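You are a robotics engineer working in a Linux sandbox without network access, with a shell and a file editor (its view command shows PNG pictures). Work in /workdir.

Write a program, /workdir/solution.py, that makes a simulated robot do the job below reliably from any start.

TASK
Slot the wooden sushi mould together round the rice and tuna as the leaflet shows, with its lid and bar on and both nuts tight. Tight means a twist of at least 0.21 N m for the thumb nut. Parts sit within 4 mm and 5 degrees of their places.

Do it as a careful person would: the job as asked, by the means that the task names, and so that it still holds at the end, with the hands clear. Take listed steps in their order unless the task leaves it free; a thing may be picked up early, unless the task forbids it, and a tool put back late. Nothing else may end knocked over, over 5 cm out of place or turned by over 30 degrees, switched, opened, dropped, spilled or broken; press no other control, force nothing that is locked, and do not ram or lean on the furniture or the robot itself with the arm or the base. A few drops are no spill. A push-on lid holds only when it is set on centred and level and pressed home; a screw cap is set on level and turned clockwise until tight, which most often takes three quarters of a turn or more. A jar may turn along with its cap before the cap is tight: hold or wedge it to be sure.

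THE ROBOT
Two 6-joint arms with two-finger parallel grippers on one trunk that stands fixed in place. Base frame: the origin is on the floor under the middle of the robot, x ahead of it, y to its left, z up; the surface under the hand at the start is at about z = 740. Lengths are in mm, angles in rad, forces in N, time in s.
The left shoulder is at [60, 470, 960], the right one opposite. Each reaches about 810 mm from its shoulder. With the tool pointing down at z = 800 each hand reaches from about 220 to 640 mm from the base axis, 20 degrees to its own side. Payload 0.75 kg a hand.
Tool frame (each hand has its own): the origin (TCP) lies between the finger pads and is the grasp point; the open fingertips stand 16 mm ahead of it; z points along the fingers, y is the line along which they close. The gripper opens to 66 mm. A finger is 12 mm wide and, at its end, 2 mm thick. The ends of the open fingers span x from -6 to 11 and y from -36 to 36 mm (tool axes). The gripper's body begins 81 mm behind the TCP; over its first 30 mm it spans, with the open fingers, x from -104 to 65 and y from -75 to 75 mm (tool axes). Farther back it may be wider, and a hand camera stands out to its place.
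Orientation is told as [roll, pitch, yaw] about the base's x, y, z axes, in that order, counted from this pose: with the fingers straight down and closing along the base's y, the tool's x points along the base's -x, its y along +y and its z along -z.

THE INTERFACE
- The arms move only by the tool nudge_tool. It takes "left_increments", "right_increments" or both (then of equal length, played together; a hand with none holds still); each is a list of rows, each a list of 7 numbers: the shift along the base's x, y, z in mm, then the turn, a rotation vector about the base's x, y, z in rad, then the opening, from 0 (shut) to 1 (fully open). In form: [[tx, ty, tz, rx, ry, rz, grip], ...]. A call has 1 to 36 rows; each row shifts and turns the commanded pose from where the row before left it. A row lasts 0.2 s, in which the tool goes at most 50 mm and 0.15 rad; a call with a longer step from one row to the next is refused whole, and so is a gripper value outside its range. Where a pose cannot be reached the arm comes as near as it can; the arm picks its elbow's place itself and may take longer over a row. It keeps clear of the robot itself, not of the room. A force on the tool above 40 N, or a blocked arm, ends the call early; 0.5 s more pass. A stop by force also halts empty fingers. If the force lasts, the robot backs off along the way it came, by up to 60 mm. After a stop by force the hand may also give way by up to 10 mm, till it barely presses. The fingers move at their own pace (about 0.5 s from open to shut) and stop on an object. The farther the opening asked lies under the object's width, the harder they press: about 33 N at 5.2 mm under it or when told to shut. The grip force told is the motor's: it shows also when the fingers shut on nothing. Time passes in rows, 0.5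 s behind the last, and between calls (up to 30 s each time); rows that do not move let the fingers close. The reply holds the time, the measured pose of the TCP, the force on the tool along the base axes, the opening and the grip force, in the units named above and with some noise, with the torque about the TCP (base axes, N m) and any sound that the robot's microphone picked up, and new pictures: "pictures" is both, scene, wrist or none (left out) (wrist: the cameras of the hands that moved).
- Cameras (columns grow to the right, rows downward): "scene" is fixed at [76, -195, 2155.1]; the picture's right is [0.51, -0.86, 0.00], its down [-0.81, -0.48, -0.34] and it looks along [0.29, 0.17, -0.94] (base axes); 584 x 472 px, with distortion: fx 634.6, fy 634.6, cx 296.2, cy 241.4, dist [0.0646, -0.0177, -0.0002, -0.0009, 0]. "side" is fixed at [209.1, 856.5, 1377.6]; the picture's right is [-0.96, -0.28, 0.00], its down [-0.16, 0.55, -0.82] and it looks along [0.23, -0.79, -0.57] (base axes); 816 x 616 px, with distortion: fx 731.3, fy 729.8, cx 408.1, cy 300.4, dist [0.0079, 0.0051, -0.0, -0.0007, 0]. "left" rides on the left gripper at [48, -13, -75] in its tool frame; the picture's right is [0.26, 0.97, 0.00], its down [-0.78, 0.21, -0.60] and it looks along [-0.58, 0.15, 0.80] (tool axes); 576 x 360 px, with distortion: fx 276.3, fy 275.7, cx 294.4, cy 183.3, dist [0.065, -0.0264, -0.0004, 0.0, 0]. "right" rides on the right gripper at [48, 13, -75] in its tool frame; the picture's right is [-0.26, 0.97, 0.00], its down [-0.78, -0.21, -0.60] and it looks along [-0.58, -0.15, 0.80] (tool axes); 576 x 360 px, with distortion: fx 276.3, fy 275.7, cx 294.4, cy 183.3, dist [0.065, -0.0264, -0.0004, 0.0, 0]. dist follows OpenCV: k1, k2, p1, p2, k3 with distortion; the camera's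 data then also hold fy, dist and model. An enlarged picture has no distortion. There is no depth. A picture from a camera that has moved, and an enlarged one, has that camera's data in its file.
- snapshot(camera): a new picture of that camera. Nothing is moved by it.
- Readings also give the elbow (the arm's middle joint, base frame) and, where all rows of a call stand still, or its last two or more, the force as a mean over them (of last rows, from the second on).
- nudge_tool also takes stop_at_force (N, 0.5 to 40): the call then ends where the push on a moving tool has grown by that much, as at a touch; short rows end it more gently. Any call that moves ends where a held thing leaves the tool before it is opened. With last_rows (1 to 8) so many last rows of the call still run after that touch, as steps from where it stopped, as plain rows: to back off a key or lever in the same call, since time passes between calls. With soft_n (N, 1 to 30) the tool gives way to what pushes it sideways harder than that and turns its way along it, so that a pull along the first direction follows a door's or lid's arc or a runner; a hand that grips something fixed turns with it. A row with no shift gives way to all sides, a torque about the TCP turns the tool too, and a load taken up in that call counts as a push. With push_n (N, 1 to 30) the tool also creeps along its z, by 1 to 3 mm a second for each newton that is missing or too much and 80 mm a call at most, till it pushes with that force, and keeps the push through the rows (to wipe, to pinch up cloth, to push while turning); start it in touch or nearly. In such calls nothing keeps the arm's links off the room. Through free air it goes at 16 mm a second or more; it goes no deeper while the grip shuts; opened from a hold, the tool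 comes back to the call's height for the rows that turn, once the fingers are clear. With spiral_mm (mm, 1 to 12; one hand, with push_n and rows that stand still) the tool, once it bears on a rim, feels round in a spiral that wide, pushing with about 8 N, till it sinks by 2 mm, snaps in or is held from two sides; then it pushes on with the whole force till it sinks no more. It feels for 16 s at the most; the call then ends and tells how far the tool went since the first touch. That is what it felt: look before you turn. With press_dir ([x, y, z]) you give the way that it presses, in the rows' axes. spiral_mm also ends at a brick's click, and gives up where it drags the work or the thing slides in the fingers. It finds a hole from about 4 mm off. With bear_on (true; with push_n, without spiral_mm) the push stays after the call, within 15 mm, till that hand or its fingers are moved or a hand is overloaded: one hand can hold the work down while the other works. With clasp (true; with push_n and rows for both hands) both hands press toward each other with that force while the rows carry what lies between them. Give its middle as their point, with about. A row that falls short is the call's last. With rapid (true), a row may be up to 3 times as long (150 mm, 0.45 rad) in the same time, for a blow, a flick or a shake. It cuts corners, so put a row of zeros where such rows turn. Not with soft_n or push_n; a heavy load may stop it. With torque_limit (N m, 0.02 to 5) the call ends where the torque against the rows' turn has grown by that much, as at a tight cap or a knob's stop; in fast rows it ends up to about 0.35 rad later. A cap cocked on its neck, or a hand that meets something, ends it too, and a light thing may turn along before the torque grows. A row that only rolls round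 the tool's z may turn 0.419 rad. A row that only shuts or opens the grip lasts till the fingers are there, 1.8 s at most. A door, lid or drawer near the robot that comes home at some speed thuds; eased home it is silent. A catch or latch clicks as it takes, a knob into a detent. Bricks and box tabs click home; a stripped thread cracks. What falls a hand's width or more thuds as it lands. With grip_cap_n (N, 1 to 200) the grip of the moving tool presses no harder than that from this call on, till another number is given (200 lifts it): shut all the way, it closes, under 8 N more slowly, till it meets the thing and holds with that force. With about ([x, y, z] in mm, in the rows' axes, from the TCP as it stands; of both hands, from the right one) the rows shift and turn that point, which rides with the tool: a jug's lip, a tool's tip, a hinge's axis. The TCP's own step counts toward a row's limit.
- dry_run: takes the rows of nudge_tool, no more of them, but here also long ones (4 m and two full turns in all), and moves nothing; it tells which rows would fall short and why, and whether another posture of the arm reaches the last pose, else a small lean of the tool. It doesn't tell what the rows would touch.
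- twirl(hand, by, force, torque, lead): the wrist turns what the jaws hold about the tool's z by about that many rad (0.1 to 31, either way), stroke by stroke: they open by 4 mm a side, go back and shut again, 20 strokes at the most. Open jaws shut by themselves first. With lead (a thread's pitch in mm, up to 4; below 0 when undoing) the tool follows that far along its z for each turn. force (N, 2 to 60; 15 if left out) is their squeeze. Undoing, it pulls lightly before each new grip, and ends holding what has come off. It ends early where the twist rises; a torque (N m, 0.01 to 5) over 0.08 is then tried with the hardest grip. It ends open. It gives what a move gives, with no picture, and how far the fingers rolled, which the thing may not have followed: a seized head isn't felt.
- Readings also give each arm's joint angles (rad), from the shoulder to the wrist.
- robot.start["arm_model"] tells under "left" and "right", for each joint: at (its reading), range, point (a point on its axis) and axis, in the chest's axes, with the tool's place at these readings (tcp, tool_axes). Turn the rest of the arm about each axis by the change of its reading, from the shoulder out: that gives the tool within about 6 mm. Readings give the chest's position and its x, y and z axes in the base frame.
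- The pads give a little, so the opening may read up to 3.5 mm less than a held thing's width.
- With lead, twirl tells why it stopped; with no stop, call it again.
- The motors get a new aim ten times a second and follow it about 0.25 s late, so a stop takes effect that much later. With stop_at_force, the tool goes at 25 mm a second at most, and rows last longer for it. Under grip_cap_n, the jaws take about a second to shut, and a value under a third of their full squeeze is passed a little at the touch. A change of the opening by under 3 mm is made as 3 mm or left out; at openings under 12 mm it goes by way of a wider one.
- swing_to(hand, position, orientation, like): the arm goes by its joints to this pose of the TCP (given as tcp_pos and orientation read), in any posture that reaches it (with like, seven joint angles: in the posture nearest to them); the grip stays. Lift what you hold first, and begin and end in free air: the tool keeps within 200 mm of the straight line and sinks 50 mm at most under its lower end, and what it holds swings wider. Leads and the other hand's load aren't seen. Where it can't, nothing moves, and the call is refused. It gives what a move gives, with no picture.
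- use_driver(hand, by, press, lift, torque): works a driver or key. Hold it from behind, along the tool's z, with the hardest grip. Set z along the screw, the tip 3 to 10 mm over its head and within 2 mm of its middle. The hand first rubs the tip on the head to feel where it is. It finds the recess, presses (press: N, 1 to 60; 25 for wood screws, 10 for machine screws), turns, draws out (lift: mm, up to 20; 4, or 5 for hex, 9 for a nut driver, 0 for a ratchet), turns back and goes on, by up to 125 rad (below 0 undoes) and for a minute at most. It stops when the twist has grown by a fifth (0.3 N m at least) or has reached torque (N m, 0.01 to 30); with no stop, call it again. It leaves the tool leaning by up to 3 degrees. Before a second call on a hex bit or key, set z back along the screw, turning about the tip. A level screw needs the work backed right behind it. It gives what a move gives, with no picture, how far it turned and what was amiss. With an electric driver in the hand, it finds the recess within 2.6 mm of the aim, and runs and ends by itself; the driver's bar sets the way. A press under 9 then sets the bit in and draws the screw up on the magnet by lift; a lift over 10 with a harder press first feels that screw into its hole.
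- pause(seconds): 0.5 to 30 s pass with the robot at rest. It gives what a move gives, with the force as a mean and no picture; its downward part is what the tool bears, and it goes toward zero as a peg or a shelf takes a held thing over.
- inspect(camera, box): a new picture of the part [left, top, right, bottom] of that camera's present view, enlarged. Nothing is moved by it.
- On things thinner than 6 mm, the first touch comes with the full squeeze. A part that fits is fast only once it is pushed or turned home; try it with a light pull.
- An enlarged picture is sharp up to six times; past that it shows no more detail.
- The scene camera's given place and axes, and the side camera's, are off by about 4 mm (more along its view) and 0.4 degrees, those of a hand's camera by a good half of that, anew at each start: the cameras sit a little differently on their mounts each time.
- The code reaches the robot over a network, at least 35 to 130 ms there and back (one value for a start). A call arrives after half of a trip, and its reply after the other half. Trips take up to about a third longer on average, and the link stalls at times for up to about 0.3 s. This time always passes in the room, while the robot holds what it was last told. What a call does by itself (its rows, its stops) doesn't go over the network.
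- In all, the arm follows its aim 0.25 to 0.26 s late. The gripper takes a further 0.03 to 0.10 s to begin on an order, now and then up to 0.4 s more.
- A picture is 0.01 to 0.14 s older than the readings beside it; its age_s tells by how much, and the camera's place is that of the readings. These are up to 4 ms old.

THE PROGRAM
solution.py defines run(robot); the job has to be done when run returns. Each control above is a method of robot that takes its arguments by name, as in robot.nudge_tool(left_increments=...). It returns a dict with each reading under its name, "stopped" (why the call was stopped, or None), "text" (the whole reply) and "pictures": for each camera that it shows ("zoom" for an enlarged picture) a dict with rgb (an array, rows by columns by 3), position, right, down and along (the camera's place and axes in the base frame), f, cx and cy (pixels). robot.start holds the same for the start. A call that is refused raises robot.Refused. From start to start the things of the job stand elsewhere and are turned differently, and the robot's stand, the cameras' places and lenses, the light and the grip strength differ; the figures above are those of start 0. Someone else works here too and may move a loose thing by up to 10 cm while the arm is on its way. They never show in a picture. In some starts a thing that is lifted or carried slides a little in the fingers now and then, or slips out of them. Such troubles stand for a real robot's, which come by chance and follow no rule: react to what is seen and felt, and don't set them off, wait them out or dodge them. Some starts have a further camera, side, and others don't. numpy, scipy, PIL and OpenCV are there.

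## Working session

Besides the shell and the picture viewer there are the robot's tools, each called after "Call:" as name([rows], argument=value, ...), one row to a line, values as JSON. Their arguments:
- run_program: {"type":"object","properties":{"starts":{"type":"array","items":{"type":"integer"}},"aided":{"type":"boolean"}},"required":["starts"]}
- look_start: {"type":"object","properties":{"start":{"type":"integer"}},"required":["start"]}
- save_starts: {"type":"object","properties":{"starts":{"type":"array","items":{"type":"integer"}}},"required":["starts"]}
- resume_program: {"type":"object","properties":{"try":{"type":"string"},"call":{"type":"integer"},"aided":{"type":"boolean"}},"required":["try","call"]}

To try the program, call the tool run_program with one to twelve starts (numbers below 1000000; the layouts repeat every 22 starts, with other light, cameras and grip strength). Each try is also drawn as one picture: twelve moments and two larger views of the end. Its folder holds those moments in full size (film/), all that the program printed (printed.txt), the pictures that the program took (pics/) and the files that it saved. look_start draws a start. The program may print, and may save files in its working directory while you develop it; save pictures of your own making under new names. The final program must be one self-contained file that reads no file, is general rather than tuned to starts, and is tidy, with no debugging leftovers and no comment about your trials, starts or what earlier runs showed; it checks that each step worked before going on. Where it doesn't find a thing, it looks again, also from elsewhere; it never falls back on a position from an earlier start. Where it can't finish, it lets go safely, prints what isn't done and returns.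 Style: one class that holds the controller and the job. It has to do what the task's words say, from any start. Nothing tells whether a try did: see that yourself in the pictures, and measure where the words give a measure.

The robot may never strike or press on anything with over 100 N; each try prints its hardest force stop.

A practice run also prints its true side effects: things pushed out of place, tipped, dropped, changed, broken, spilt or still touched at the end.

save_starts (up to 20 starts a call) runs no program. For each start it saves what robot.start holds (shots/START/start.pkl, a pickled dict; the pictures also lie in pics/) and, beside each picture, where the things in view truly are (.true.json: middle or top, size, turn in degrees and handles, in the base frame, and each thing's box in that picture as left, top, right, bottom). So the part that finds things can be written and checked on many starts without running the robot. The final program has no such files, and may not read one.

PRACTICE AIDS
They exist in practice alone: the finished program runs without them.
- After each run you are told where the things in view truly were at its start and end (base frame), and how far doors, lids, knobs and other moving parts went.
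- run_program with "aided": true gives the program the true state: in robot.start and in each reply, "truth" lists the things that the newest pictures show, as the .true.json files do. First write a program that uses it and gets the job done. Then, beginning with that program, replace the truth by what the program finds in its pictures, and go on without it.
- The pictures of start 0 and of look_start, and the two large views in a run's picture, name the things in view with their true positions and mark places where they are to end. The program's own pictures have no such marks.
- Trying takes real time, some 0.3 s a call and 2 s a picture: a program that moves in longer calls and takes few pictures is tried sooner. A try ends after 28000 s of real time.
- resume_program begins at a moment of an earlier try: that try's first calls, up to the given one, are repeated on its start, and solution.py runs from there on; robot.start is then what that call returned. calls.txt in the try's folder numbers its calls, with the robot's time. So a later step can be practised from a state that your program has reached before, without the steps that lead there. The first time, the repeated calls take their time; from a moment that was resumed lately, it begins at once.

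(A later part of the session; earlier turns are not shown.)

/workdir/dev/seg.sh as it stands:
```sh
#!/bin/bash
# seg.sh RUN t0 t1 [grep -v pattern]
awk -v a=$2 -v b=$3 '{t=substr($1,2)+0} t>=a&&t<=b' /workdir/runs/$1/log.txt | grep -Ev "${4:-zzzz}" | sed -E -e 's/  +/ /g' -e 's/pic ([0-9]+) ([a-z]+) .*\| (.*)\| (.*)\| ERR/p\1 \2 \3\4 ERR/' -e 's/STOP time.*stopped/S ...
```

Call:
run_program(starts=[1,2,3,9,10,14,17,21], aided=true)

```text
start 1: the program ran to its end; ended at 851 s after 513 calls; force stops 0; side effects: none; picture: runs/027_start1/film.png
truly, at the start (base frame, mm): mould base middle [364.0, 71.0, 815.0], turned 163.0 degrees; rice bar middle [375.0, 299.0, 761.0], turned -108.0 degrees; tuna slice middle [492.0, 354.0, 754.0], turned -90.0 degrees; tuna slice middle [492.0, 246.0, 754.0], turned -90.0 degrees; long wall middle [392.0, -260.0, 774.0], turned -90.0 degrees; long wall middle [447.0, -260.0, 774.0], turned -90.0 degrees; end wall middle [507.0, -215.0, 774.0], turned -90.0 degrees; end wall middle [562.0, -215.0, 774.0], turned -90.0 degrees; mould lid middle [609.0, 384.0, 765.0], turned -5.0 degrees; clamp bar middle [580.0, 92.0, 756.0], turned 91.0 degrees; thumb nut middle [517.0, -361.0, 757.0], turned 88.0 degrees; thumb nut middle [605.0, -390.0, 753.0], turned 39.0 degrees; black cutting board middle [507.0, 20.0, 748.0], turned -90.0 degrees
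truly, at the end (base frame, mm): mould base middle [278.0, -20.0, 806.0], turned 89.0 degrees; rice bar middle [279.0, -19.0, 780.0], turned 89.0 degrees; tuna slice middle [279.0, -61.0, 797.0], turned 89.0 degrees; tuna slice middle [280.0, 16.0, 797.0], turned -91.0 degrees; long wall middle [247.0, -19.0, 785.0], turned -91.0 degrees; long wall middle [309.0, -20.0, 785.0], turned 89.0 degrees; end wall middle [276.0, -106.0, 785.0], turned -1.0 degrees; end wall middle [280.0, 66.0, 785.0], turned 179.0 degrees; mould lid middle [609.0, 384.0, 765.0], turned -5.0 degrees; clamp bar middle [580.0, 92.0, 756.0], turned 91.0 degrees; thumb nut middle [517.0, -361.0, 757.0], turned 88.0 degrees; thumb nut middle [605.0, -390.0, 753.0], turned 39.0 degrees
Setback: no hand can take the end wall.
Setback: the left arm was stopped on its way.
Setback: the left arm was stopped on its way.
Setback: no hand can take the end wall.
Setback: no hand can take the end wall.
Setback: no hand can take the end wall.
Setback: no hand can take the end wall.
Setback: no hand can take the end wall.
Setback: no hand can take the end wall.
Setback: no hand can take the end wall.
Setback: no hand can take the end wall.
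Setback: no hand can take the end wall.
Setback: no hand can take the end wall.
Setback: no hand can take the end wall.
Setback: no hand can take the end wall.
Setback: no hand can take the end wall.
Setback: the end wall will not sit right.
Not done: end wall, lid, bar, nut, nut.

start 2: the program ran to its end; ended at 1640 s after 973 calls; force stops 0; side effects: none; picture: runs/027_start2/film.png
truly, at the start (base frame, mm): mould base middle [348.0, -79.0, 815.0], turned 1.0 degrees; rice bar middle [276.0, 329.0, 752.0], turned -138.0 degrees; tuna slice middle [513.0, 435.0, 749.0], turned 0.0 degrees; tuna slice middle [499.0, 289.0, 754.0], turned -56.0 degrees; long wall middle [387.0, -269.0, 774.0], turned -90.0 degrees; long wall middle [442.0, -269.0, 774.0], turned -90.0 degrees; end wall middle [502.0, -224.0, 774.0], turned -90.0 degrees; end wall middle [557.0, -224.0, 774.0], turned -90.0 degrees; mould lid middle [646.0, 331.0, 765.0], turned -14.0 degrees; clamp bar middle [562.0, 11.0, 756.0], turned -90.0 degrees; thumb nut middle [334.0, -193.0, 754.0], turned -83.0 degrees; thumb nut middle [509.0, -377.0, 757.0], turned 58.0 degrees; black cutting board middle [502.0, 11.0, 748.0], turned -90.0 degrees
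truly, at the end (base frame, mm): mould base middle [270.0, -25.0, 806.0], turned 93.0 degrees; rice bar middle [270.0, -24.0, 780.0], turned -87.0 degrees; tuna slice middle [512.0, 434.0, 745.0], turned 0.0 degrees; tuna slice middle [268.0, 12.0, 798.0], turned -87.0 degrees; long wall middle [387.0, -269.0, 774.0], turned -90.0 degrees; long wall middle [442.0, -269.0, 774.0], turned -90.0 degrees; end wall middle [502.0, -224.0, 774.0], turned -90.0 degrees; end wall middle [557.0, -224.0, 774.0], turned -90.0 degrees; mould lid middle [646.0, 331.0, 765.0], turned -14.0 degrees; clamp bar middle [562.0, 11.0, 756.0], turned -90.0 degrees; thumb nut middle [334.0, -193.0, 754.0], turned -83.0 degrees; thumb nut middle [509.0, -377.0, 757.0], turned 58.0 degrees
Setback: the tuna is not where it was.
Setback: the tuna has slipped from the fingers.
Setback: the fingers do not get round the tuna.
Setback: the fingers do not get round the tuna.
Setback: the tuna has slipped from the fingers.
Setback: the fingers do not get round the tuna.
Setback: the tuna has slipped from the fingers.
Setback: the tuna has slipped from the fingers.
Setback: the tuna has slipped from the fingers.
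Setback: the tuna has slipped from the fingers.
Setback: the tuna has slipped from the fingers.
Setback: the tuna has slipped from the fingers.
Setback: the tuna has slipped from the fingers.
Setback: the tuna has slipped from the fingers.
Setback: the fingers do not get round the tuna.
Setback: the tuna has slipped from the fingers.
Setback: the tuna will not sit right.
Not done: tuna, long wall, long wall, end wall, end wall, lid, bar, nut, nut.

start 3: the program ran to its end; ended at 715 s after 471 calls; force stops 0; side effects: none; picture: runs/027_start3/film.png
truly, at the start (base frame, mm): mould base middle [349.0, 108.0, 814.0], turned -139.0 degrees; rice bar middle [344.0, 448.0, 759.0], turned 60.0 degrees; tuna slice middle [423.0, 313.0, 754.0], turned 99.0 degrees; tuna slice middle [492.0, 346.0, 754.0], turned -90.0 degrees; long wall middle [392.0, -160.0, 774.0], turned -90.0 degrees; long wall middle [447.0, -160.0, 774.0], turned -90.0 degrees; end wall middle [507.0, -115.0, 774.0], turned -90.0 degrees; end wall middle [562.0, -115.0, 774.0], turned -90.0 degrees; mould lid middle [590.0, 466.0, 765.0], turned -108.0 degrees; clamp bar middle [567.0, 120.0, 756.0], turned -90.0 degrees; thumb nut middle [535.0, -216.0, 757.0], turned 58.0 degrees; thumb nut middle [640.0, -315.0, 748.0], turned 12.0 degrees; black cutting board middle [507.0, 120.0, 748.0], turned -90.0 degrees
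truly, at the end (base frame, mm): mould base middle [275.0, -25.0, 806.0], turned -89.0 degrees; rice bar middle [274.0, -26.0, 780.0], turned 92.0 degrees; tuna slice middle [272.0, 17.0, 797.0], turned 92.0 degrees; tuna slice middle [275.0, -60.0, 797.0], turned 92.0 degrees; long wall middle [244.0, -26.0, 785.0], turned -89.0 degrees; long wall middle [306.0, -24.0, 785.0], turned 91.0 degrees; end wall middle [277.0, -111.0, 785.0], turned 2.0 degrees; end wall middle [562.0, -115.0, 774.0], turned -90.0 degrees; mould lid middle [590.0, 466.0, 765.0], turned -107.0 degrees; clamp bar middle [567.0, 120.0, 756.0], turned -90.0 degrees; thumb nut middle [535.0, -216.0, 757.0], turned 58.0 degrees; thumb nut middle [640.0, -315.0, 748.0], turned 12.0 degrees
Setback: no hand can take the end wall.
Setback: no hand can take the end wall.
Setback: no hand can take the end wall.
Setback: no hand can take the end wall.
Setback: no hand can take the end wall.
Setback: no hand can take the end wall.
Setback: no hand can take the end wall.
Setback: no hand can take the end wall.
Setback: no hand can take the end wall.
Setback: no hand can take the end wall.
Setback: no hand can take the end wall.
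Setback: no hand can take the end wall.
Setback: no hand can take the end wall.
Setback: no hand can take the end wall.
Setback: the end wall will not sit right.
Not done: end wall, end wall, lid, bar, nut, nut.

start 9: the program ran to its end; ended at 106 s after 62 calls; force stops 0; side effects: press base is still touched; picture: runs/027_start9/film.png
truly, at the start (base frame, mm): mould base middle [452.0, 70.0, 815.0], turned -90.0 degrees; rice bar middle [366.0, 379.0, 761.0], turned 59.0 degrees; tuna slice middle [490.0, 353.0, 754.0], turned 1.0 degrees; tuna slice middle [345.0, 240.0, 752.0], turned -86.0 degrees; long wall middle [392.0, -210.0, 774.0], turned -90.0 degrees; long wall middle [447.0, -210.0, 774.0], turned -90.0 degrees; end wall middle [507.0, -165.0, 774.0], turned -90.0 degrees; end wall middle [562.0, -165.0, 774.0], turned -90.0 degrees; mould lid middle [556.0, 430.0, 765.0], turned 179.0 degrees; clamp bar middle [616.0, 100.0, 756.0], turned 106.0 degrees; thumb nut middle [501.0, -373.0, 748.0], turned -113.0 degrees; thumb nut middle [668.0, -202.0, 753.0], turned 56.0 degrees; black cutting board middle [507.0, 70.0, 748.0], turned -90.0 degrees
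truly, at the end (base frame, mm): mould base middle [445.0, 66.0, 815.0], turned -94.0 degrees; rice bar middle [366.0, 379.0, 761.0], turned 59.0 degrees; tuna slice middle [490.0, 353.0, 754.0], turned 1.0 degrees; tuna slice middle [345.0, 240.0, 752.0], turned -86.0 degrees; long wall middle [392.0, -210.0, 774.0], turned -90.0 degrees; long wall middle [447.0, -210.0, 774.0], turned -90.0 degrees; end wall middle [507.0, -165.0, 774.0], turned -90.0 degrees; end wall middle [562.0, -165.0, 774.0], turned -90.0 degrees; mould lid middle [556.0, 430.0, 765.0], turned 179.0 degrees; clamp bar middle [616.0, 100.0, 756.0], turned 106.0 degrees; thumb nut middle [501.0, -373.0, 748.0], turned -113.0 degrees; thumb nut middle [667.0, -201.0, 753.0], turned 57.0 degrees; black cutting board middle [507.0, 70.0, 748.0], turned -90.0 degrees; sushi mould leaflet middle [780.0, 70.0, 873.0], turned -90.0 degrees
iss[:2], 0]) @ frame @ pose(turn=Z * (np.pi * (frame[1, 0] < 0) - miss[2]))
                        ^^^^
UnboundLocalError: cannot access local variable 'miss' where it is not associated with a value

start 10: the program ran to its end; ended at 850 s after 530 calls; force stops 0; side effects: none; picture: runs/027_start10/film.png
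truly, at the start (base frame, mm): mould base middle [359.0, 142.0, 815.0], turned -4.0 degrees; rice bar middle [478.0, 531.0, 759.0], turned -44.0 degrees; tuna slice middle [665.0, 392.0, 754.0], turned -55.0 degrees; tuna slice middle [346.0, 296.0, 753.0], turned -38.0 degrees; long wall middle [384.0, -164.0, 774.0], turned -91.0 degrees; long wall middle [439.0, -165.0, 774.0], turned -91.0 degrees; end wall middle [500.0, -122.0, 774.0], turned -91.0 degrees; end wall middle [555.0, -123.0, 774.0], turned -91.0 degrees; mould lid middle [585.0, 392.0, 765.0], turned -91.0 degrees; clamp bar middle [565.0, 112.0, 756.0], turned -91.0 degrees; thumb nut middle [605.0, -146.0, 757.0], turned 27.0 degrees; thumb nut middle [625.0, -199.0, 757.0], turned -157.0 degrees; black cutting board middle [505.0, 113.0, 748.0], turned -91.0 degrees; sushi mould leaflet middle [780.0, 120.0, 873.0], turned -90.0 degrees
truly, at the end (base frame, mm): mould base middle [275.0, -19.0, 806.0], turned 88.0 degrees; rice bar middle [277.0, -19.0, 780.0], turned 88.0 degrees; tuna slice middle [275.0, -60.0, 797.0], turned -91.0 degrees; tuna slice middle [277.0, 16.0, 797.0], turned -91.0 degrees; long wall middle [244.0, -18.0, 785.0], turned -92.0 degrees; long wall middle [306.0, -20.0, 785.0], turned 88.0 degrees; end wall middle [273.0, -105.0, 785.0], turned -2.0 degrees; end wall middle [278.0, 67.0, 785.0], turned 179.0 degrees; mould lid middle [585.0, 391.0, 765.0], turned -91.0 degrees; clamp bar middle [565.0, 112.0, 756.0], turned -91.0 degrees; thumb nut middle [605.0, -146.0, 757.0], turned 27.0 degrees; thumb nut middle [625.0, -199.0, 757.0], turned -157.0 degrees
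Setback: no hand can take the end wall.
Setback: the left arm was stopped on its way.
Setback: the left arm was stopped on its way.
Setback: no hand can take the end wall.
Setback: no hand can take the end wall.
Setback: no hand can take the end wall.
Setback: no hand can take the end wall.
Setback: no hand can take the end wall.
Setback: no hand can take the end wall.
Setback: no hand can take the end wall.
Setback: no hand can take the end wall.
Setback: no hand can take the end wall.
Setback: no hand can take the end wall.
Setback: no hand can take the end wall.
Setback: no hand can take the end wall.
Setback: no hand can take the end wall.
Setback: the end wall will not sit right.
Not done: end wall, lid, bar, nut, nut.

start 14: the program ran to its end; ended at 1484 s after 743 calls; force stops 0; side effects: none; picture: runs/027_start14/film.png
truly, at the start (base frame, mm): mould base middle [397.0, 149.0, 814.0], turned 97.0 degrees; rice bar middle [373.0, 428.0, 752.0], turned 84.0 degrees; tuna slice middle [541.0, 459.0, 754.0], turned -89.0 degrees; tuna slice middle [556.0, 339.0, 754.0], turned 86.0 degrees; long wall middle [449.0, -157.0, 774.0], turned -89.0 degrees; long wall middle [504.0, -156.0, 774.0], turned -89.0 degrees; end wall middle [563.0, -110.0, 774.0], turned -89.0 degrees; end wall middle [618.0, -109.0, 774.0], turned -89.0 degrees; mould lid middle [624.0, 436.0, 765.0], turned -86.0 degrees; clamp bar middle [696.0, 267.0, 756.0], turned -87.0 degrees; thumb nut middle [618.0, -267.0, 757.0], turned 142.0 degrees; thumb nut middle [552.0, -313.0, 748.0], turned -18.0 degrees; black cutting board middle [560.0, 125.0, 748.0], turned -89.0 degrees
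truly, at the end (base frame, mm): mould base middle [334.0, -17.0, 806.0], turned 92.0 degrees; rice bar middle [333.0, -15.0, 780.0], turned -88.0 degrees; tuna slice middle [335.0, -51.0, 797.0], turned -88.0 degrees; tuna slice middle [333.0, 25.0, 797.0], turned 92.0 degrees; long wall middle [303.0, -18.0, 785.0], turned 92.0 degrees; long wall middle [365.0, -16.0, 785.0], turned -88.0 degrees; end wall middle [337.0, -103.0, 785.0], turned -178.0 degrees; end wall middle [331.0, 69.0, 785.0], turned -178.0 degrees; mould lid middle [334.0, -17.0, 819.0], turned -88.0 degrees; clamp bar middle [334.0, -17.0, 843.0], turned -88.0 degrees; thumb nut middle [330.0, 109.0, 858.0], turned -131.0 degrees; thumb nut middle [338.0, -143.0, 858.0], turned 70.0 degrees
The mould is together and both nuts are tight.

start 17: the program ran to its end; ended at 813 s after 517 calls; force stops 0; side effects: none; picture: runs/027_start17/film.png
truly, at the start (base frame, mm): mould base middle [373.0, 47.0, 815.0], turned 6.0 degrees; rice bar middle [413.0, 457.0, 761.0], turned -21.0 degrees; tuna slice middle [542.0, 471.0, 754.0], turned 94.0 degrees; tuna slice middle [493.0, 322.0, 754.0], turned -90.0 degrees; long wall middle [391.0, -183.0, 774.0], turned -90.0 degrees; long wall middle [446.0, -184.0, 774.0], turned -90.0 degrees; end wall middle [506.0, -139.0, 774.0], turned -90.0 degrees; end wall middle [561.0, -139.0, 774.0], turned -90.0 degrees; mould lid middle [665.0, 476.0, 764.0], turned 88.0 degrees; clamp bar middle [567.0, 96.0, 756.0], turned -90.0 degrees; thumb nut middle [634.0, -285.0, 757.0], turned 158.0 degrees; thumb nut middle [656.0, -190.0, 757.0], turned 130.0 degrees; black cutting board middle [507.0, 96.0, 748.0], turned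 -90.0 degrees
truly, at the end (base frame, mm): mould base middle [280.0, -31.0, 806.0], turned 90.0 degrees; rice bar middle [280.0, -31.0, 780.0], turned -90.0 degrees; tuna slice middle [280.0, -68.0, 797.0], turned 90.0 degrees; tuna slice middle [280.0, 8.0, 797.0], turned -90.0 degrees; long wall middle [249.0, -31.0, 785.0], turned -90.0 degrees; long wall middle [311.0, -31.0, 785.0], turned -90.0 degrees; end wall middle [280.0, -117.0, 785.0], turned 0.0 degrees; end wall middle [561.0, -139.0, 774.0], turned -90.0 degrees; mould lid middle [665.0, 476.0, 763.0], turned 89.0 degrees; clamp bar middle [567.0, 96.0, 756.0], turned -90.0 degrees; thumb nut middle [634.0, -285.0, 757.0], turned 158.0 degrees; thumb nut middle [656.0, -190.0, 757.0], turned 130.0 degrees
Setback: no hand can take the end wall.
Setback: no hand can take the end wall.
Setback: no hand can take the end wall.
Setback: no hand can take the end wall.
Setback: no hand can take the end wall.
Setback: no hand can take the end wall.
Setback: no hand can take the end wall.
Setback: no hand can take the end wall.
Setback: no hand can take the end wall.
Setback: no hand can take the end wall.
Setback: no hand can take the end wall.
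Setback: no hand can take the end wall.
Setback: no hand can take the end wall.
Setback: no hand can take the end wall.
Setback: the end wall will not sit right.
Not done: end wall, end wall, lid, bar, nut, nut.

start 21: the program ran to its end; ended at 3429 s after 2057 calls; force stops 0; side effects: none; picture: runs/027_start21/film.png
truly, at the start (base frame, mm): mould base middle [442.0, 17.0, 815.0], turned 176.0 degrees; rice bar middle [368.0, 348.0, 757.0], turned 111.0 degrees; tuna slice middle [488.0, 270.0, 754.0], turned 67.0 degrees; tuna slice middle [598.0, 312.0, 754.0], turned -178.0 degrees; long wall middle [445.0, -220.0, 774.0], turned -90.0 degrees; long wall middle [500.0, -219.0, 774.0], turned -90.0 degrees; end wall middle [559.0, -174.0, 774.0], turned -90.0 degrees; end wall middle [614.0, -174.0, 774.0], turned -90.0 degrees; mould lid middle [646.0, 447.0, 765.0], turned -125.0 degrees; clamp bar middle [618.0, 61.0, 756.0], turned -90.0 degrees; thumb nut middle [702.0, -297.0, 757.0], turned 130.0 degrees; thumb nut middle [584.0, -274.0, 757.0], turned 142.0 degrees; black cutting board middle [558.0, 61.0, 748.0], turned -90.0 degrees
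truly, at the end (base frame, mm): mould base middle [328.0, -28.0, 806.0], turned -89.0 degrees; rice bar middle [327.0, -25.0, 780.0], turned -89.0 degrees; tuna slice middle [327.0, 18.0, 797.0], turned 90.0 degrees; tuna slice middle [327.0, -58.0, 797.0], turned 90.0 degrees; long wall middle [296.0, -28.0, 785.0], turned -89.0 degrees; long wall middle [359.0, -27.0, 785.0], turned -89.0 degrees; end wall middle [329.0, -114.0, 785.0], turned 1.0 degrees; end wall middle [335.0, -213.0, 765.0], turned 1.0 degrees; mould lid middle [646.0, 447.0, 765.0], turned -125.0 degrees; clamp bar middle [618.0, 61.0, 756.0], turned -90.0 degrees; thumb nut middle [702.0, -297.0, 757.0], turned 130.0 degrees; thumb nut middle [584.0, -274.0, 757.0], turned 142.0 degrees
Setback: no hand can take the end wall.
Setback: the end wall is not where it was.
Setback: the end wall does not go in.
Setback: the end wall does not go in.
Setback: the end wall does not go in.
Setback: the end wall does not go in.
Setback: the end wall does not go in.
Setback: the end wall does not go in.
Setback: the end wall does not go in.
Setback: the end wall does not go in.
Setback: the end wall does not go in.
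Setback: the end wall does not go in.
Setback: the end wall does not go in.
Setback: the end wall does not go in.
Setback: the end wall will not sit right.
Not done: end wall, end wall, lid, bar, nut, nut.
```

```bash
cd /workdir; for s in 1 3 10 17 14; do echo "== $s"; grep -E "RELEASED end|PRESSED end|FINISH end" runs/027_start$s/log.txt | cut -c1-90 | head -8; done; t=$(grep "PLAN end" runs/027_start17/log.txt | head -1 | sed -E 's/\[([0-9]+)\].*/\1/'); bash dev/seg.sh 027_start17 $((t+30)) $((t+85)) "travel|lower" 130
```

```text
== 1
[498]   RELEASED end wall True [ 0.1  2.1  9.8 -1.  -1.4 -0.4]
[518]   PRESSED end wall True [-0.3  1.2  1.5  1.  -0.2 -0.6]
[537]   PRESSED end wall True [-0.2  4.2  0.9  3.8  0.3 -0.5]
[556]   PRESSED end wall True [-0.2  3.2  1.2  3.4 -0.4 -0.3]
[576]   PRESSED end wall True [-0.2  2.4  1.4  2.2 -0.3 -0.1]
[576] FINISH end wall True [2.5 0.5 1.9]
[648]   RELEASED end wall True [ 2.7  4.8  9.2 -0.5  0.1 -0.9]
[667]   PRESSED end wall True [ 2.3  4.7  0.3  0.2  0.3 -1.2]
== 3
[530]   RELEASED end wall True [ 0.9  4.3  9.5  0.1 -0.   0.1]
[549]   PRESSED end wall True [ 0.9  4.4  0.7  0.5 -0.4 -0.3]
[549] FINISH end wall False [4.7 0.9 1.1]
== 10
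[508]   RELEASED end wall True [-0.3  8.2 12.9  5.7 -1.6 -0.2]
[528]   PRESSED end wall True [ 0.7  6.8  1.6  6.7 -0.9 -0.6]
[546]   PRESSED end wall True [ 0.3  6.3  1.6  6.2 -0.7 -0.7]
[565]   PRESSED end wall True [-0.5  1.6  0.2  1.5  0.1 -1. ]
[565] FINISH end wall True [2.6 0.6 0.5]
[633]   RELEASED end wall True [ 2.5  3.1  9.4 -1.2  0.3 -1.4]
[652]   PRESSED end wall True [ 2.1  2.7  0.8 -0.7  0.6 -1.2]
[670]   PRESSED end wall True [ 1.6  2.6  0.4 -0.6  0.5 -1.3]
== 17
[632]   RELEASED end wall True [ 0.5  2.1 10.5 -0.3  0.4  0.1]
[652]   PRESSED end wall True [ 0.2  2.5  0.9  0.3 -0.4 -0.6]
[652] FINISH end wall False [3.  0.3 1.3]
== 14
[524]   RELEASED end wall True [ 0.9 -0.3  4.2 -0.  -0.4 -0.1]
[546]   PRESSED end wall True [ 1.  -0.3  0.6 -0.  -0.1  0.2]
[546] FINISH end wall True [0.5 1.1 0.7]
[612]   RELEASED end wall True [ 0.6  0.9  6.7  0.2  0.4 -0.4]
[631]   PRESSED end wall True [ 0.5  0.5  0.   0.5  0.1 -0.1]
[631] FINISH end wall True [0.6 0.6 0.1]
[599] p149 right end71/74 end74/74  ERR[1.4 1.2 0.6] yaw 0.5 tilt 0.7/1
[599] hold [np.True_] 10.8 [ 9.7 0. -48.7 -40.4 0. 175.4]
[599] pic 150 right boa66/44 bas42/135 end69/74 end73/73 | boa60/44 end73/74 end77/73 |
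[604] p151 right end67/75 end68/75  ERR[-0.5 -1.2 1. ] yaw 0.8 tilt 0.3/1
[604] p152 left end64/110 end64/110  ERR[-0.1 -1.2 0.7] yaw 0.4 tilt 0.6/1
[604] hold [np.True_, np.True_] 10.8 [ 9.6 -0. -48.9 -40.8 0.3 174.9]
[607] p153 right end59/78 end65/78  ERR[ 0. -0.9 0.2] yaw 0.2 tilt 0.6/1
[607] p154 left end68/212 end68/212  ERR[-0.1 -0.9 0.3] yaw -0.0 tilt 0.2/1
[607] hold [np.True_, np.True_] 10.8 [ 9.5 -0.1 -48.9 -40.4 0.3 174.8]
[607] align 0 [0.4 1.7 0.6] [0.6 1.4 0.4]
[611] p155 right end55/79 end64/79  ERR[ 0.5 -0.5 1. ] yaw 0.4 tilt 0.4/0
[611] p156 left end68/212 end66/212  ERR[ 0.6 -0.5 0.7] yaw 0.3 tilt 0.3/0
[611] hold [np.True_, np.True_] 10.8 [ 9.4 -0.1 -49.1 -40.2 0.3 174.7]
[611] align 1 [0.5 0.1 0.2] [0.6 0.1 0.3]
[627] p157 right end63/69 end72/69  ERR[0. 0.6 0.8] yaw 0.4 tilt 0.5/1
[627] p158 left end66/121 end64/121  ERR[0.7 0.6 0.6] yaw 0.4 tilt 0.7/1
[627] hold [np.True_, np.True_] 10.8 [ 8.9 -0. -49.2 -40.6 0.1 174.5]
[627] down [ 0.6 -0. 10.7] [ 0.7 0.3 11.2]
[632] p159 left end70/153 end64/153  ERR[ 1.7 -0.6 1.4] yaw 0.6 tilt 0.7/1
[632] p160 right end80/120 end61/120  ERR[ 1. -2.2 0.4] yaw 0.5 tilt 0.7/1
[632] RELEASED end wall True [ 0.5 2.1 10.5 -0.3 0.4 0.1]
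[643] press 5 [-0. 1.8 -8.6] [-4.2, -4.9, 14.5]
[648] press [ 1.5 3.3 -9.5] [5.3, 7.8, 1.7]
```

```bash
cd /workdir && ls && wc -l dev/src/*.py
```

```text
dev
pics
runs
shots
solution.py
start0
  207 dev/src/a_geometry.py
  140 dev/src/b_vision.py
  184 dev/src/c_models.py
  234 dev/src/d_estimate.py
   91 dev/src/d_search.py
  190 dev/src/e_motion.py
  384 dev/src/f_handle.py
  228 dev/src/g_job.py
 1658 total
```

```bash
cd /workdir && cat dev/src/a_geometry.py dev/src/b_vision.py
```

```text
import collections
import contextlib
import functools
import itertools

import cv2
import numpy as np
from scipy.linalg import block_diag
from scipy.optimize import linprog
from scipy.spatial.transform import Rotation

X, Y, Z = np.eye(3)
SIGNS = np.array(list(itertools.product((-1, 1), repeat=3)))


class Record:
    """A few named values."""

    def __init__(self, **values):
        vars(self).update(values)


class Setback(Exception):
    """A step has not worked."""


# ------------------------------------------------------------------ poses (4 x 4, mm)

def pose(place=(0, 0, 0), turn=(0, 0, 0)):
    """The pose with this origin and this rotation vector or matrix."""
    out, turn = np.eye(4), np.array(turn, float)
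    out[:3, :3] = turn if turn.ndim == 2 else cv2.Rodrigues(turn)[0]
    out[:3, 3] = place
    return out


def lifted(frame, rise):
    return pose(Z * rise) @ frame


def inverse(frame):
    return pose(-frame[:3, :3].T @ frame[:3, 3], frame[:3, :3].T)


def rotvec(matrix):
    return Rotation.from_matrix(matrix[:3, :3]).as_rotvec()


def offset(start, end):
    """Shift and turn from one pose to another, in the axes of the first."""
    step = inverse(start) @ end
    return np.r_[step[:3, 3], rotvec(step)]


def moved(frame, step):
    """The pose after a shift and turn in its own axes."""
    return frame @ pose(step[:3], step[3:])


def carried(frame):
    """The matrix that takes small steps of a parent to those of this child frame."""
    back = frame[:3, :3].T
    return np.block([[back, back @ np.cross(frame[:3, 3], np.eye(3))], [np.zeros((3, 3)), back]])


def apply(frame, points):
    return np.asarray(points, float) @ frame[:3, :3].T + frame[:3, 3]


def norm(vectors):
    return np.linalg.norm(vectors, axis=-1)


def unit(vectors):
    return vectors / (norm(vectors)[..., None] + 1e-12)


def heading(vector):
    return np.arctan2(vector[1], vector[0])


def wrap(angle, period=2 * np.pi):
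    return (angle + period / 2) % period - period / 2


def spread(shift, turn):
    """The covariance of a pose, from deviations in mm and degrees."""
    return np.diag(np.r_[np.ones(3) * shift, np.ones(3) * np.radians(turn)] ** 2)


# ------------------------------------------------------------------ solids and their edges

SPACING = 2.5


def strung(start, end):
    """Evenly spaced points between two ends."""
    count = max(1, round(norm(end - start) / SPACING))
    return start + np.outer((np.arange(count) + 0.5) / count, end - start)


def wedge(corners, bevel=0.0):
    """A convex six-sided piece, from its corners in the order of SIGNS."""
    planes, edges = {}, []
    for axis, sign in itertools.product(range(3), (-1, 1)):
        face = corners[SIGNS[:, axis] == sign]
        normal = unit(np.cross(face[3] - face[0], face[2] - face[1]))
        normal *= np.sign(normal @ (face.mean(0) - corners.mean(0)))
        planes[axis, sign] = np.r_[normal, -normal @ face.mean(0)]
    for one, two in itertools.combinations(planes, 2):
        if one[0] != two[0]:
            start, end = corners[(SIGNS[:, one[0]] == one[1]) & (SIGNS[:, two[0]] == two[1])]
            trim = (bevel + 0.3) * unit(end - start)
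            edges.append([[*point, *planes[one][:3], *planes[two][:3]] for point in strung(start + trim, end - trim)])
    return Record(planes=np.array(list(planes.values())), edges=edges, bevel=bevel, corners=corners, round=False)


def block(length, width, bottom, top, x=0.0, y=0.0, bevel=0.0):
    return wedge((x, y, (bottom + top) / 2) + SIGNS * (length, width, top - bottom) / 2, bevel)


def rod(diameter, bottom, top, x=0.0, bevel=0.0):
    """An upright cylinder."""
    count = max(16, round(np.pi * diameter / SPACING))
    angles = np.arange(count) * 2 * np.pi / count
    radials = np.c_[np.cos(angles), np.sin(angles), np.zeros(count)]
    sides = np.c_[radials, -diameter / 2 * np.cos(np.pi / count) - x * radials[:, 0]]
    edges = [[[*(diameter / 2 * radial + (x, 0, height)), *end, *radial] for radial in arc]
             for height, end in ((bottom, -Z), (top, Z)) for arc in np.array_split(radials, 4)]
    return Record(planes=np.r_[sides, [[0, 0, -1, bottom], [0, 0, 1, -top]]], edges=edges, bevel=bevel,
                  corners=block(diameter, diameter, bottom, top, x).corners, round=True)


def clearance(model, points):
    """About how far each point lies outside the solid (below zero: inside)."""
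    return np.min([(points @ piece.planes[:, :3].T + piece.planes[:, 3]).max(-1) for piece in model.pieces], 0)


def solid(pieces, holes=(), creased=True, rough=0.3):
    """A solid, with points along its edges and the normals of the two faces at each.

    Of a solid that is not creased only the silhouette shows in pictures. Its true edges may lie
    as far from these as it is rough.
    """
    model = Record(pieces=pieces, creased=creased, rough=rough)
    edges = [(edge, piece.bevel, index >= len(pieces)) for index, piece in enumerate([*pieces, *holes])
             for edge in piece.edges]
    rows = np.array([[*row, bevel, bore, number] for number, (edge, bevel, bore) in enumerate(edges) for row in edge])
    points, first, second, bore = rows[:, :3], rows[:, 3:6], rows[:, 6:9], rows[:, 10] > 0
    probes = points + 0.2 * np.array([first - second, second - first, first + second])
    keep = (clearance(model, probes) > 0).all(0) | bore
    model.points, model.first, model.second = points[keep], first[keep], np.where(bore[:, None], -second, second)[keep]
    model.bevel, model.bore, model.edge = rows[keep, 9], bore[keep], rows[keep, 11].astype(int)
    corners = np.concatenate([piece.corners for piece in pieces])
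    model.low, model.high = corners.min(0), corners.max(0)
    model.middle, model.size = (model.low + model.high) / 2, model.high - model.low
    model.box = model.middle + SIGNS * model.size / 2
    model.probes = np.concatenate([model.points[::max(3, len(model.points) // 300)],
                                   *(piece.corners for piece in pieces if not piece.round)])
    return model


def separation(one, two, frame):
    """About how far apart two solids are, up to 30 mm, given the second one's pose in the first."""
    least = 30.0
    if norm(apply(frame, two.middle) - one.middle) < (norm(one.size) + norm(two.size)) / 2 + least:
        for model, points in ((one, apply(frame, two.probes)), (two, apply(inverse(frame), one.probes))):
            points = points[(np.abs(points - model.middle) < model.size / 2 + least).all(1)]
            least = clearance(model, points).min(initial=least) if len(points) else least
    return least


def hides(model, eye, points, margin=0.0):
    """Which of the points the solid, grown by the margin, hides from the eye (all in its frame)."""
    hidden = np.zeros(len(points), bool)
    for piece in model.pieces:
        normals, levels = piece.planes[:, :3], piece.planes[:, 3] - margin + 0.3 * piece.bevel
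        start, slope = points @ normals.T + levels, (eye - points) @ normals.T
        share = -start / np.where(np.abs(slope) < 1e-9, 1e-9, slope)
        entering = slope <= -1e-9
        hidden |= np.where(entering, share, 0).max(1) < np.where(entering, 1, share).min(1).clip(max=1)
    return hidden


def outline(model, eye):
    """The edges that face the eye, as rows of a point, the edge's direction, its number and its roughness."""
    sight = unit(eye - model.points)
    facing = np.c_[(sight * model.first).sum(1), (sight * model.second).sum(1)]
    along, normal = unit(np.cross(model.first, model.second)), unit(model.first + model.second)
    grazing = unit(np.cross(along, sight))
    grazing *= np.sign((grazing * normal).sum(1))[:, None]
    rim = (facing.min(1) < 0.05) & ~model.bore
    normal = np.where(rim[:, None], grazing, normal)
    points = model.points + model.bevel[:, None] * (normal - model.first - model.second)
    keep = (np.where(model.bore, facing[:, 0], facing.max(1)) > 0.05) & (rim | model.creased)
    parts = [np.c_[points, along, model.edge, normal][keep]]
    for piece in model.pieces:
        middle, half = piece.corners.mean(0), np.ptp(piece.corners, axis=0) / 2
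        away = norm((eye - middle)[:2])
        for side in (-1, 1) if piece.round and away > 1.2 * half[0] else ():
            radial = pose(turn=Z * (heading(eye - middle) + side * np.arccos(half[0] / away)))[:3, 0]
            flank, reach = middle + half[0] * radial, Z * (half[2] - piece.bevel - 0.5)
            number = model.edge.max() + len(parts)
            parts.append([[*point, *Z, number, *radial] for point in strung(flank - reach, flank + reach)])
    rows = np.concatenate(parts)
    rows = rows[~hides(model, eye, rows[:, :3] + 0.3 * rows[:, 7:], -0.1), :7]
    return np.c_[rows, np.full(len(rows), model.rough)]


# ------------------------------------------------------------------ finding a solid's edges in a picture

def picture_frame(picture):
    axes = np.c_[picture['right'], picture['down'], picture['along']]
    return pose(picture['position'], Rotation.from_matrix(axes).as_matrix())


def make_view(picture):
    """An undistorted picture as log brightness and two colour differences, so that edges count by contrast."""
    mixing = np.array([[0.58, 0.58, 0.58], [1.2, -1.2, 0], [0.7, 0.7, -1.4]], np.float32)
    image = cv2.GaussianBlur(np.log(picture['rgb'].astype(np.float32) + 25) @ mixing.T, (0, 0), 0.9)
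    return Record(rgb=picture['rgb'], image=image, frame=picture_frame(picture), f=picture['f'],
                  centre=np.array([picture['cx'], picture['cy']]), size=np.array(image.shape[1::-1]))


def project(view, points):
    """Pixels of points given in the camera's frame."""
    return view.f * points[..., :2] / np.maximum(points[..., 2:], 1e-3) + view.centre


def in_picture(view, points, border=3):
    pixels = project(view, points)
    return (points[..., 2] > 20) & ((pixels > border) & (pixels < view.size - 1 - border)).all(-1)


def sample(image, pixels):
    flat = pixels.astype(np.float32).reshape(len(pixels), -1, 2)
    values = cv2.remap(image, flat[..., 0], flat[..., 1], cv2.INTER_LINEAR, borderMode=cv2.BORDER_REPLICATE)
    return values.reshape(pixels.shape[:-1] + image.shape[2:])


def crossings(view, frame, edges):
    """Pixels of edge points, a stride across the edge at each, and the strides that a step of the solid moves it."""
    points, along = edges[:, :3], edges[:, 3:6]
    seen = apply(frame, points)
    pixels = project(view, seen)
    across = unit(project(view, apply(frame, points + 0.1 * along)) - pixels)[:, ::-1] * (-1, 1)
    slope = np.c_[across * view.f, -((pixels - view.centre) * across).sum(1)] / seen[:, 2:] @ frame[:3, :3]
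    stride = (edges[:, 7:] * view.f / seen[:, 2:]).clip(1)
    return pixels, across * stride, np.c_[slope, np.cross(points, slope)] / stride


def edge_strengths(view, pixels, across, steps):
    """How clearly (0 to 1) an edge of the expected direction lies at each step across."""
    lines = pixels[:, None] + steps[None, :, None] * across[:, None]
    aside = across[:, None, ::-1] * (-2.5, 2.5)
    one, two, three = (np.gradient(sample(view.image, lines + side * aside), 0.5, axis=1) for side in (-1, 0, 1))
    power = ((one + two + three) ** 2).sum(2)
    peak = (power > np.roll(power, 1, 1)) & (power >= np.roll(power, -1, 1))
    peak[:, [0, -1]] = False
    agreed = np.maximum((one * three).sum(2), 0)
    rival = cv2.dilate(agreed, np.ones((1, 21)))
    return peak * agreed / (agreed + 0.025 ** 2 + 0.1 * rival)


def fit_edges(view, frames, edges, doubt, random):
    """Fits the poses of solids in the camera's frame, given guesses and their joint covariance.

    Many guesses climb to ever sharper edges at once, and the best is refined. The result tells the
    poses, their covariance, and for each solid the share of its edges that the picture bears out.
    """
    guesses, firmness = frames, np.linalg.inv(doubt)
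    owner = np.concatenate([np.full(len(each), index) for index, each in enumerate(edges)])
    fellows = np.concatenate([np.bincount(number)[number] for number in (each[:, 6].astype(int) for each in edges)])
    rough = np.concatenate([each[:, 7] * view.f / apply(frame, each[:, :3])[:, 2] for frame, each in zip(frames, edges)])
    noise, share = 0.6 ** 2 + fellows * rough.clip(0.3, 1) ** 2, 1 / np.sqrt(fellows)
    rows, blur = np.arange(len(owner)), 100.0
    for scatter in (1.0, 0.3, 0.0):
        pixels, across, jacobians = zip(*(crossings(view, frame, each) for frame, each in zip(frames, edges)))
        pixels, across, jacobian = np.concatenate(pixels), np.concatenate(across), block_diag(*jacobians)
        blur = min(blur / 4, np.percentile(np.sqrt(((jacobian @ doubt) * jacobian).sum(1)), 90))
        reach = round(3 * blur) + 4
        steps = np.arange(-reach, reach + 0.1, 0.5)
        strength = edge_strengths(view, pixels, across, steps)
        home = np.concatenate([offset(frame, guess) for frame, guess in zip(frames, guesses)])
        count = int(min(15 * blur ** 2, 400)) if scatter and blur > 0.8 else 1
        tries = scatter * random.standard_normal((count, len(home))) @ np.linalg.cholesky(doubt).T
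        tries[0] = 0
        gain = np.linalg.inv(0.6 * (jacobian.T / noise) @ jacobian + firmness)
        for width in [each for each in (8.0, 4.0, 2.0) if each < blur] + [1.2, 0.8]:
            kernel = np.exp(-0.5 * ((steps[:, None] - steps) / width) ** 2)
            mass = strength @ kernel
            pull = ((strength * steps) @ kernel - mass * steps) / (mass + 0.25) / noise[:, None]
            for _ in range(5):
                index = (2 * (tries @ jacobian.T + reach) + 0.5).astype(int).clip(0, len(steps) - 1)
                tries += (pull[rows, index] @ jacobian - (tries - home) @ firmness) @ gain
        found = mass[rows, index].clip(max=1)
        best = np.argmax(found @ share - 0.25 * (((tries - home) @ firmness) * (tries - home)).sum(1))
        frames = [moved(frame, step) for frame, step in zip(frames, tries[best].reshape(-1, 6))]
    found = found[best]
    return Record(frames=frames, support=np.bincount(owner, found * share) / np.bincount(owner, share),
                  doubt=np.linalg.inv((jacobian.T * (found / (found + 0.25) / noise)) @ jacobian + firmness),
                  found=found, pixels=pixels)


# ------------------------------------------------------------------ finding a solid anywhere on the table

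TABLE, CELL = 740.0, 2.0
GRID = np.stack(np.meshgrid(np.arange(170, 800, CELL), np.arange(-650, 650, CELL)), -1)


def from_above(view, frame, image, height):
    """A picture's values over the cells of the table, for what lies at this height; zero outside it."""
    points = apply(inverse(frame), np.dstack([GRID, np.full(GRID.shape[:2], TABLE + height)]))
    return (sample(image.astype(np.float32), project(view, points)).T * in_picture(view, points, 0).T).T


def likeness(view, frame, free, colour):
    """How much (0 to 1) each free pixel has this colour, which is told against the table's."""
    cells = from_above(view, frame, view.image, 0)[(from_above(view, frame, free, 0) > 0.9) & (GRID[..., 0] < 700)]
    if len(cells) < 100:
        return 0 * free
    table = np.median(cells[cells[:, 2] >= np.percentile(cells[:, 2], 90) - 0.25], 0)
    leeway = np.array([0.2, 0.025, 0.06]) + 0.2 * np.abs(colour)
    return free / (1 + (((view.image - table - colour) / leeway) ** 2).mean(2)) ** 2


def blots(cells, length, width, rounded):
    """Where the map is high inside an outline of this size and low round it, as (score, x, y, turn), best first."""
    half = np.hypot(length, width) / 2 + 10
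    x, y = np.meshgrid(*[np.arange(-(half // CELL), half // CELL + 1) * CELL] * 2)
    turns = np.linspace(0, np.pi, 1 if rounded else int(np.clip(2 * length / min(width, 20), 12, 60)), endpoint=False)
    scores = []
    for turn in turns:
        along, across = x * np.cos(turn) + y * np.sin(turn), y * np.cos(turn) - x * np.sin(turn)
        ends, flanks = (np.hypot(x, y) - length / 2,) * 2 if rounded else (abs(along) - length / 2, abs(across) - width / 2)
        outside = np.maximum(ends, flanks)
        rim = (outside > 1) & (outside < 9)
        inner, *outer = (mask / mask.sum() for mask in (outside < -1, rim & (ends >= flanks), rim & (flanks >= ends)))
        scores.append(cv2.filter2D(cells, -1, inner - 0.3 * outer[0] - 0.5 * outer[1], borderType=cv2.BORDER_CONSTANT))
    best, turn, found = np.max(scores, 0).ravel(), turns[np.argmax(scores, 0)].ravel(), []
    places = GRID.reshape(-1, 2) @ (1, 1j)
    while len(found) < 3 and best.max() > 0.05:
        index = best.argmax()
        found.append((best[index], places[index].real, places[index].imag, turn[index]))
        away = (places - places[index]) * np.exp(-1j * turn[index])
        best[(abs(away.real) < length / 2 + 8) & (abs(away.imag) < width / 2 + 12)] = 0
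    return found
```

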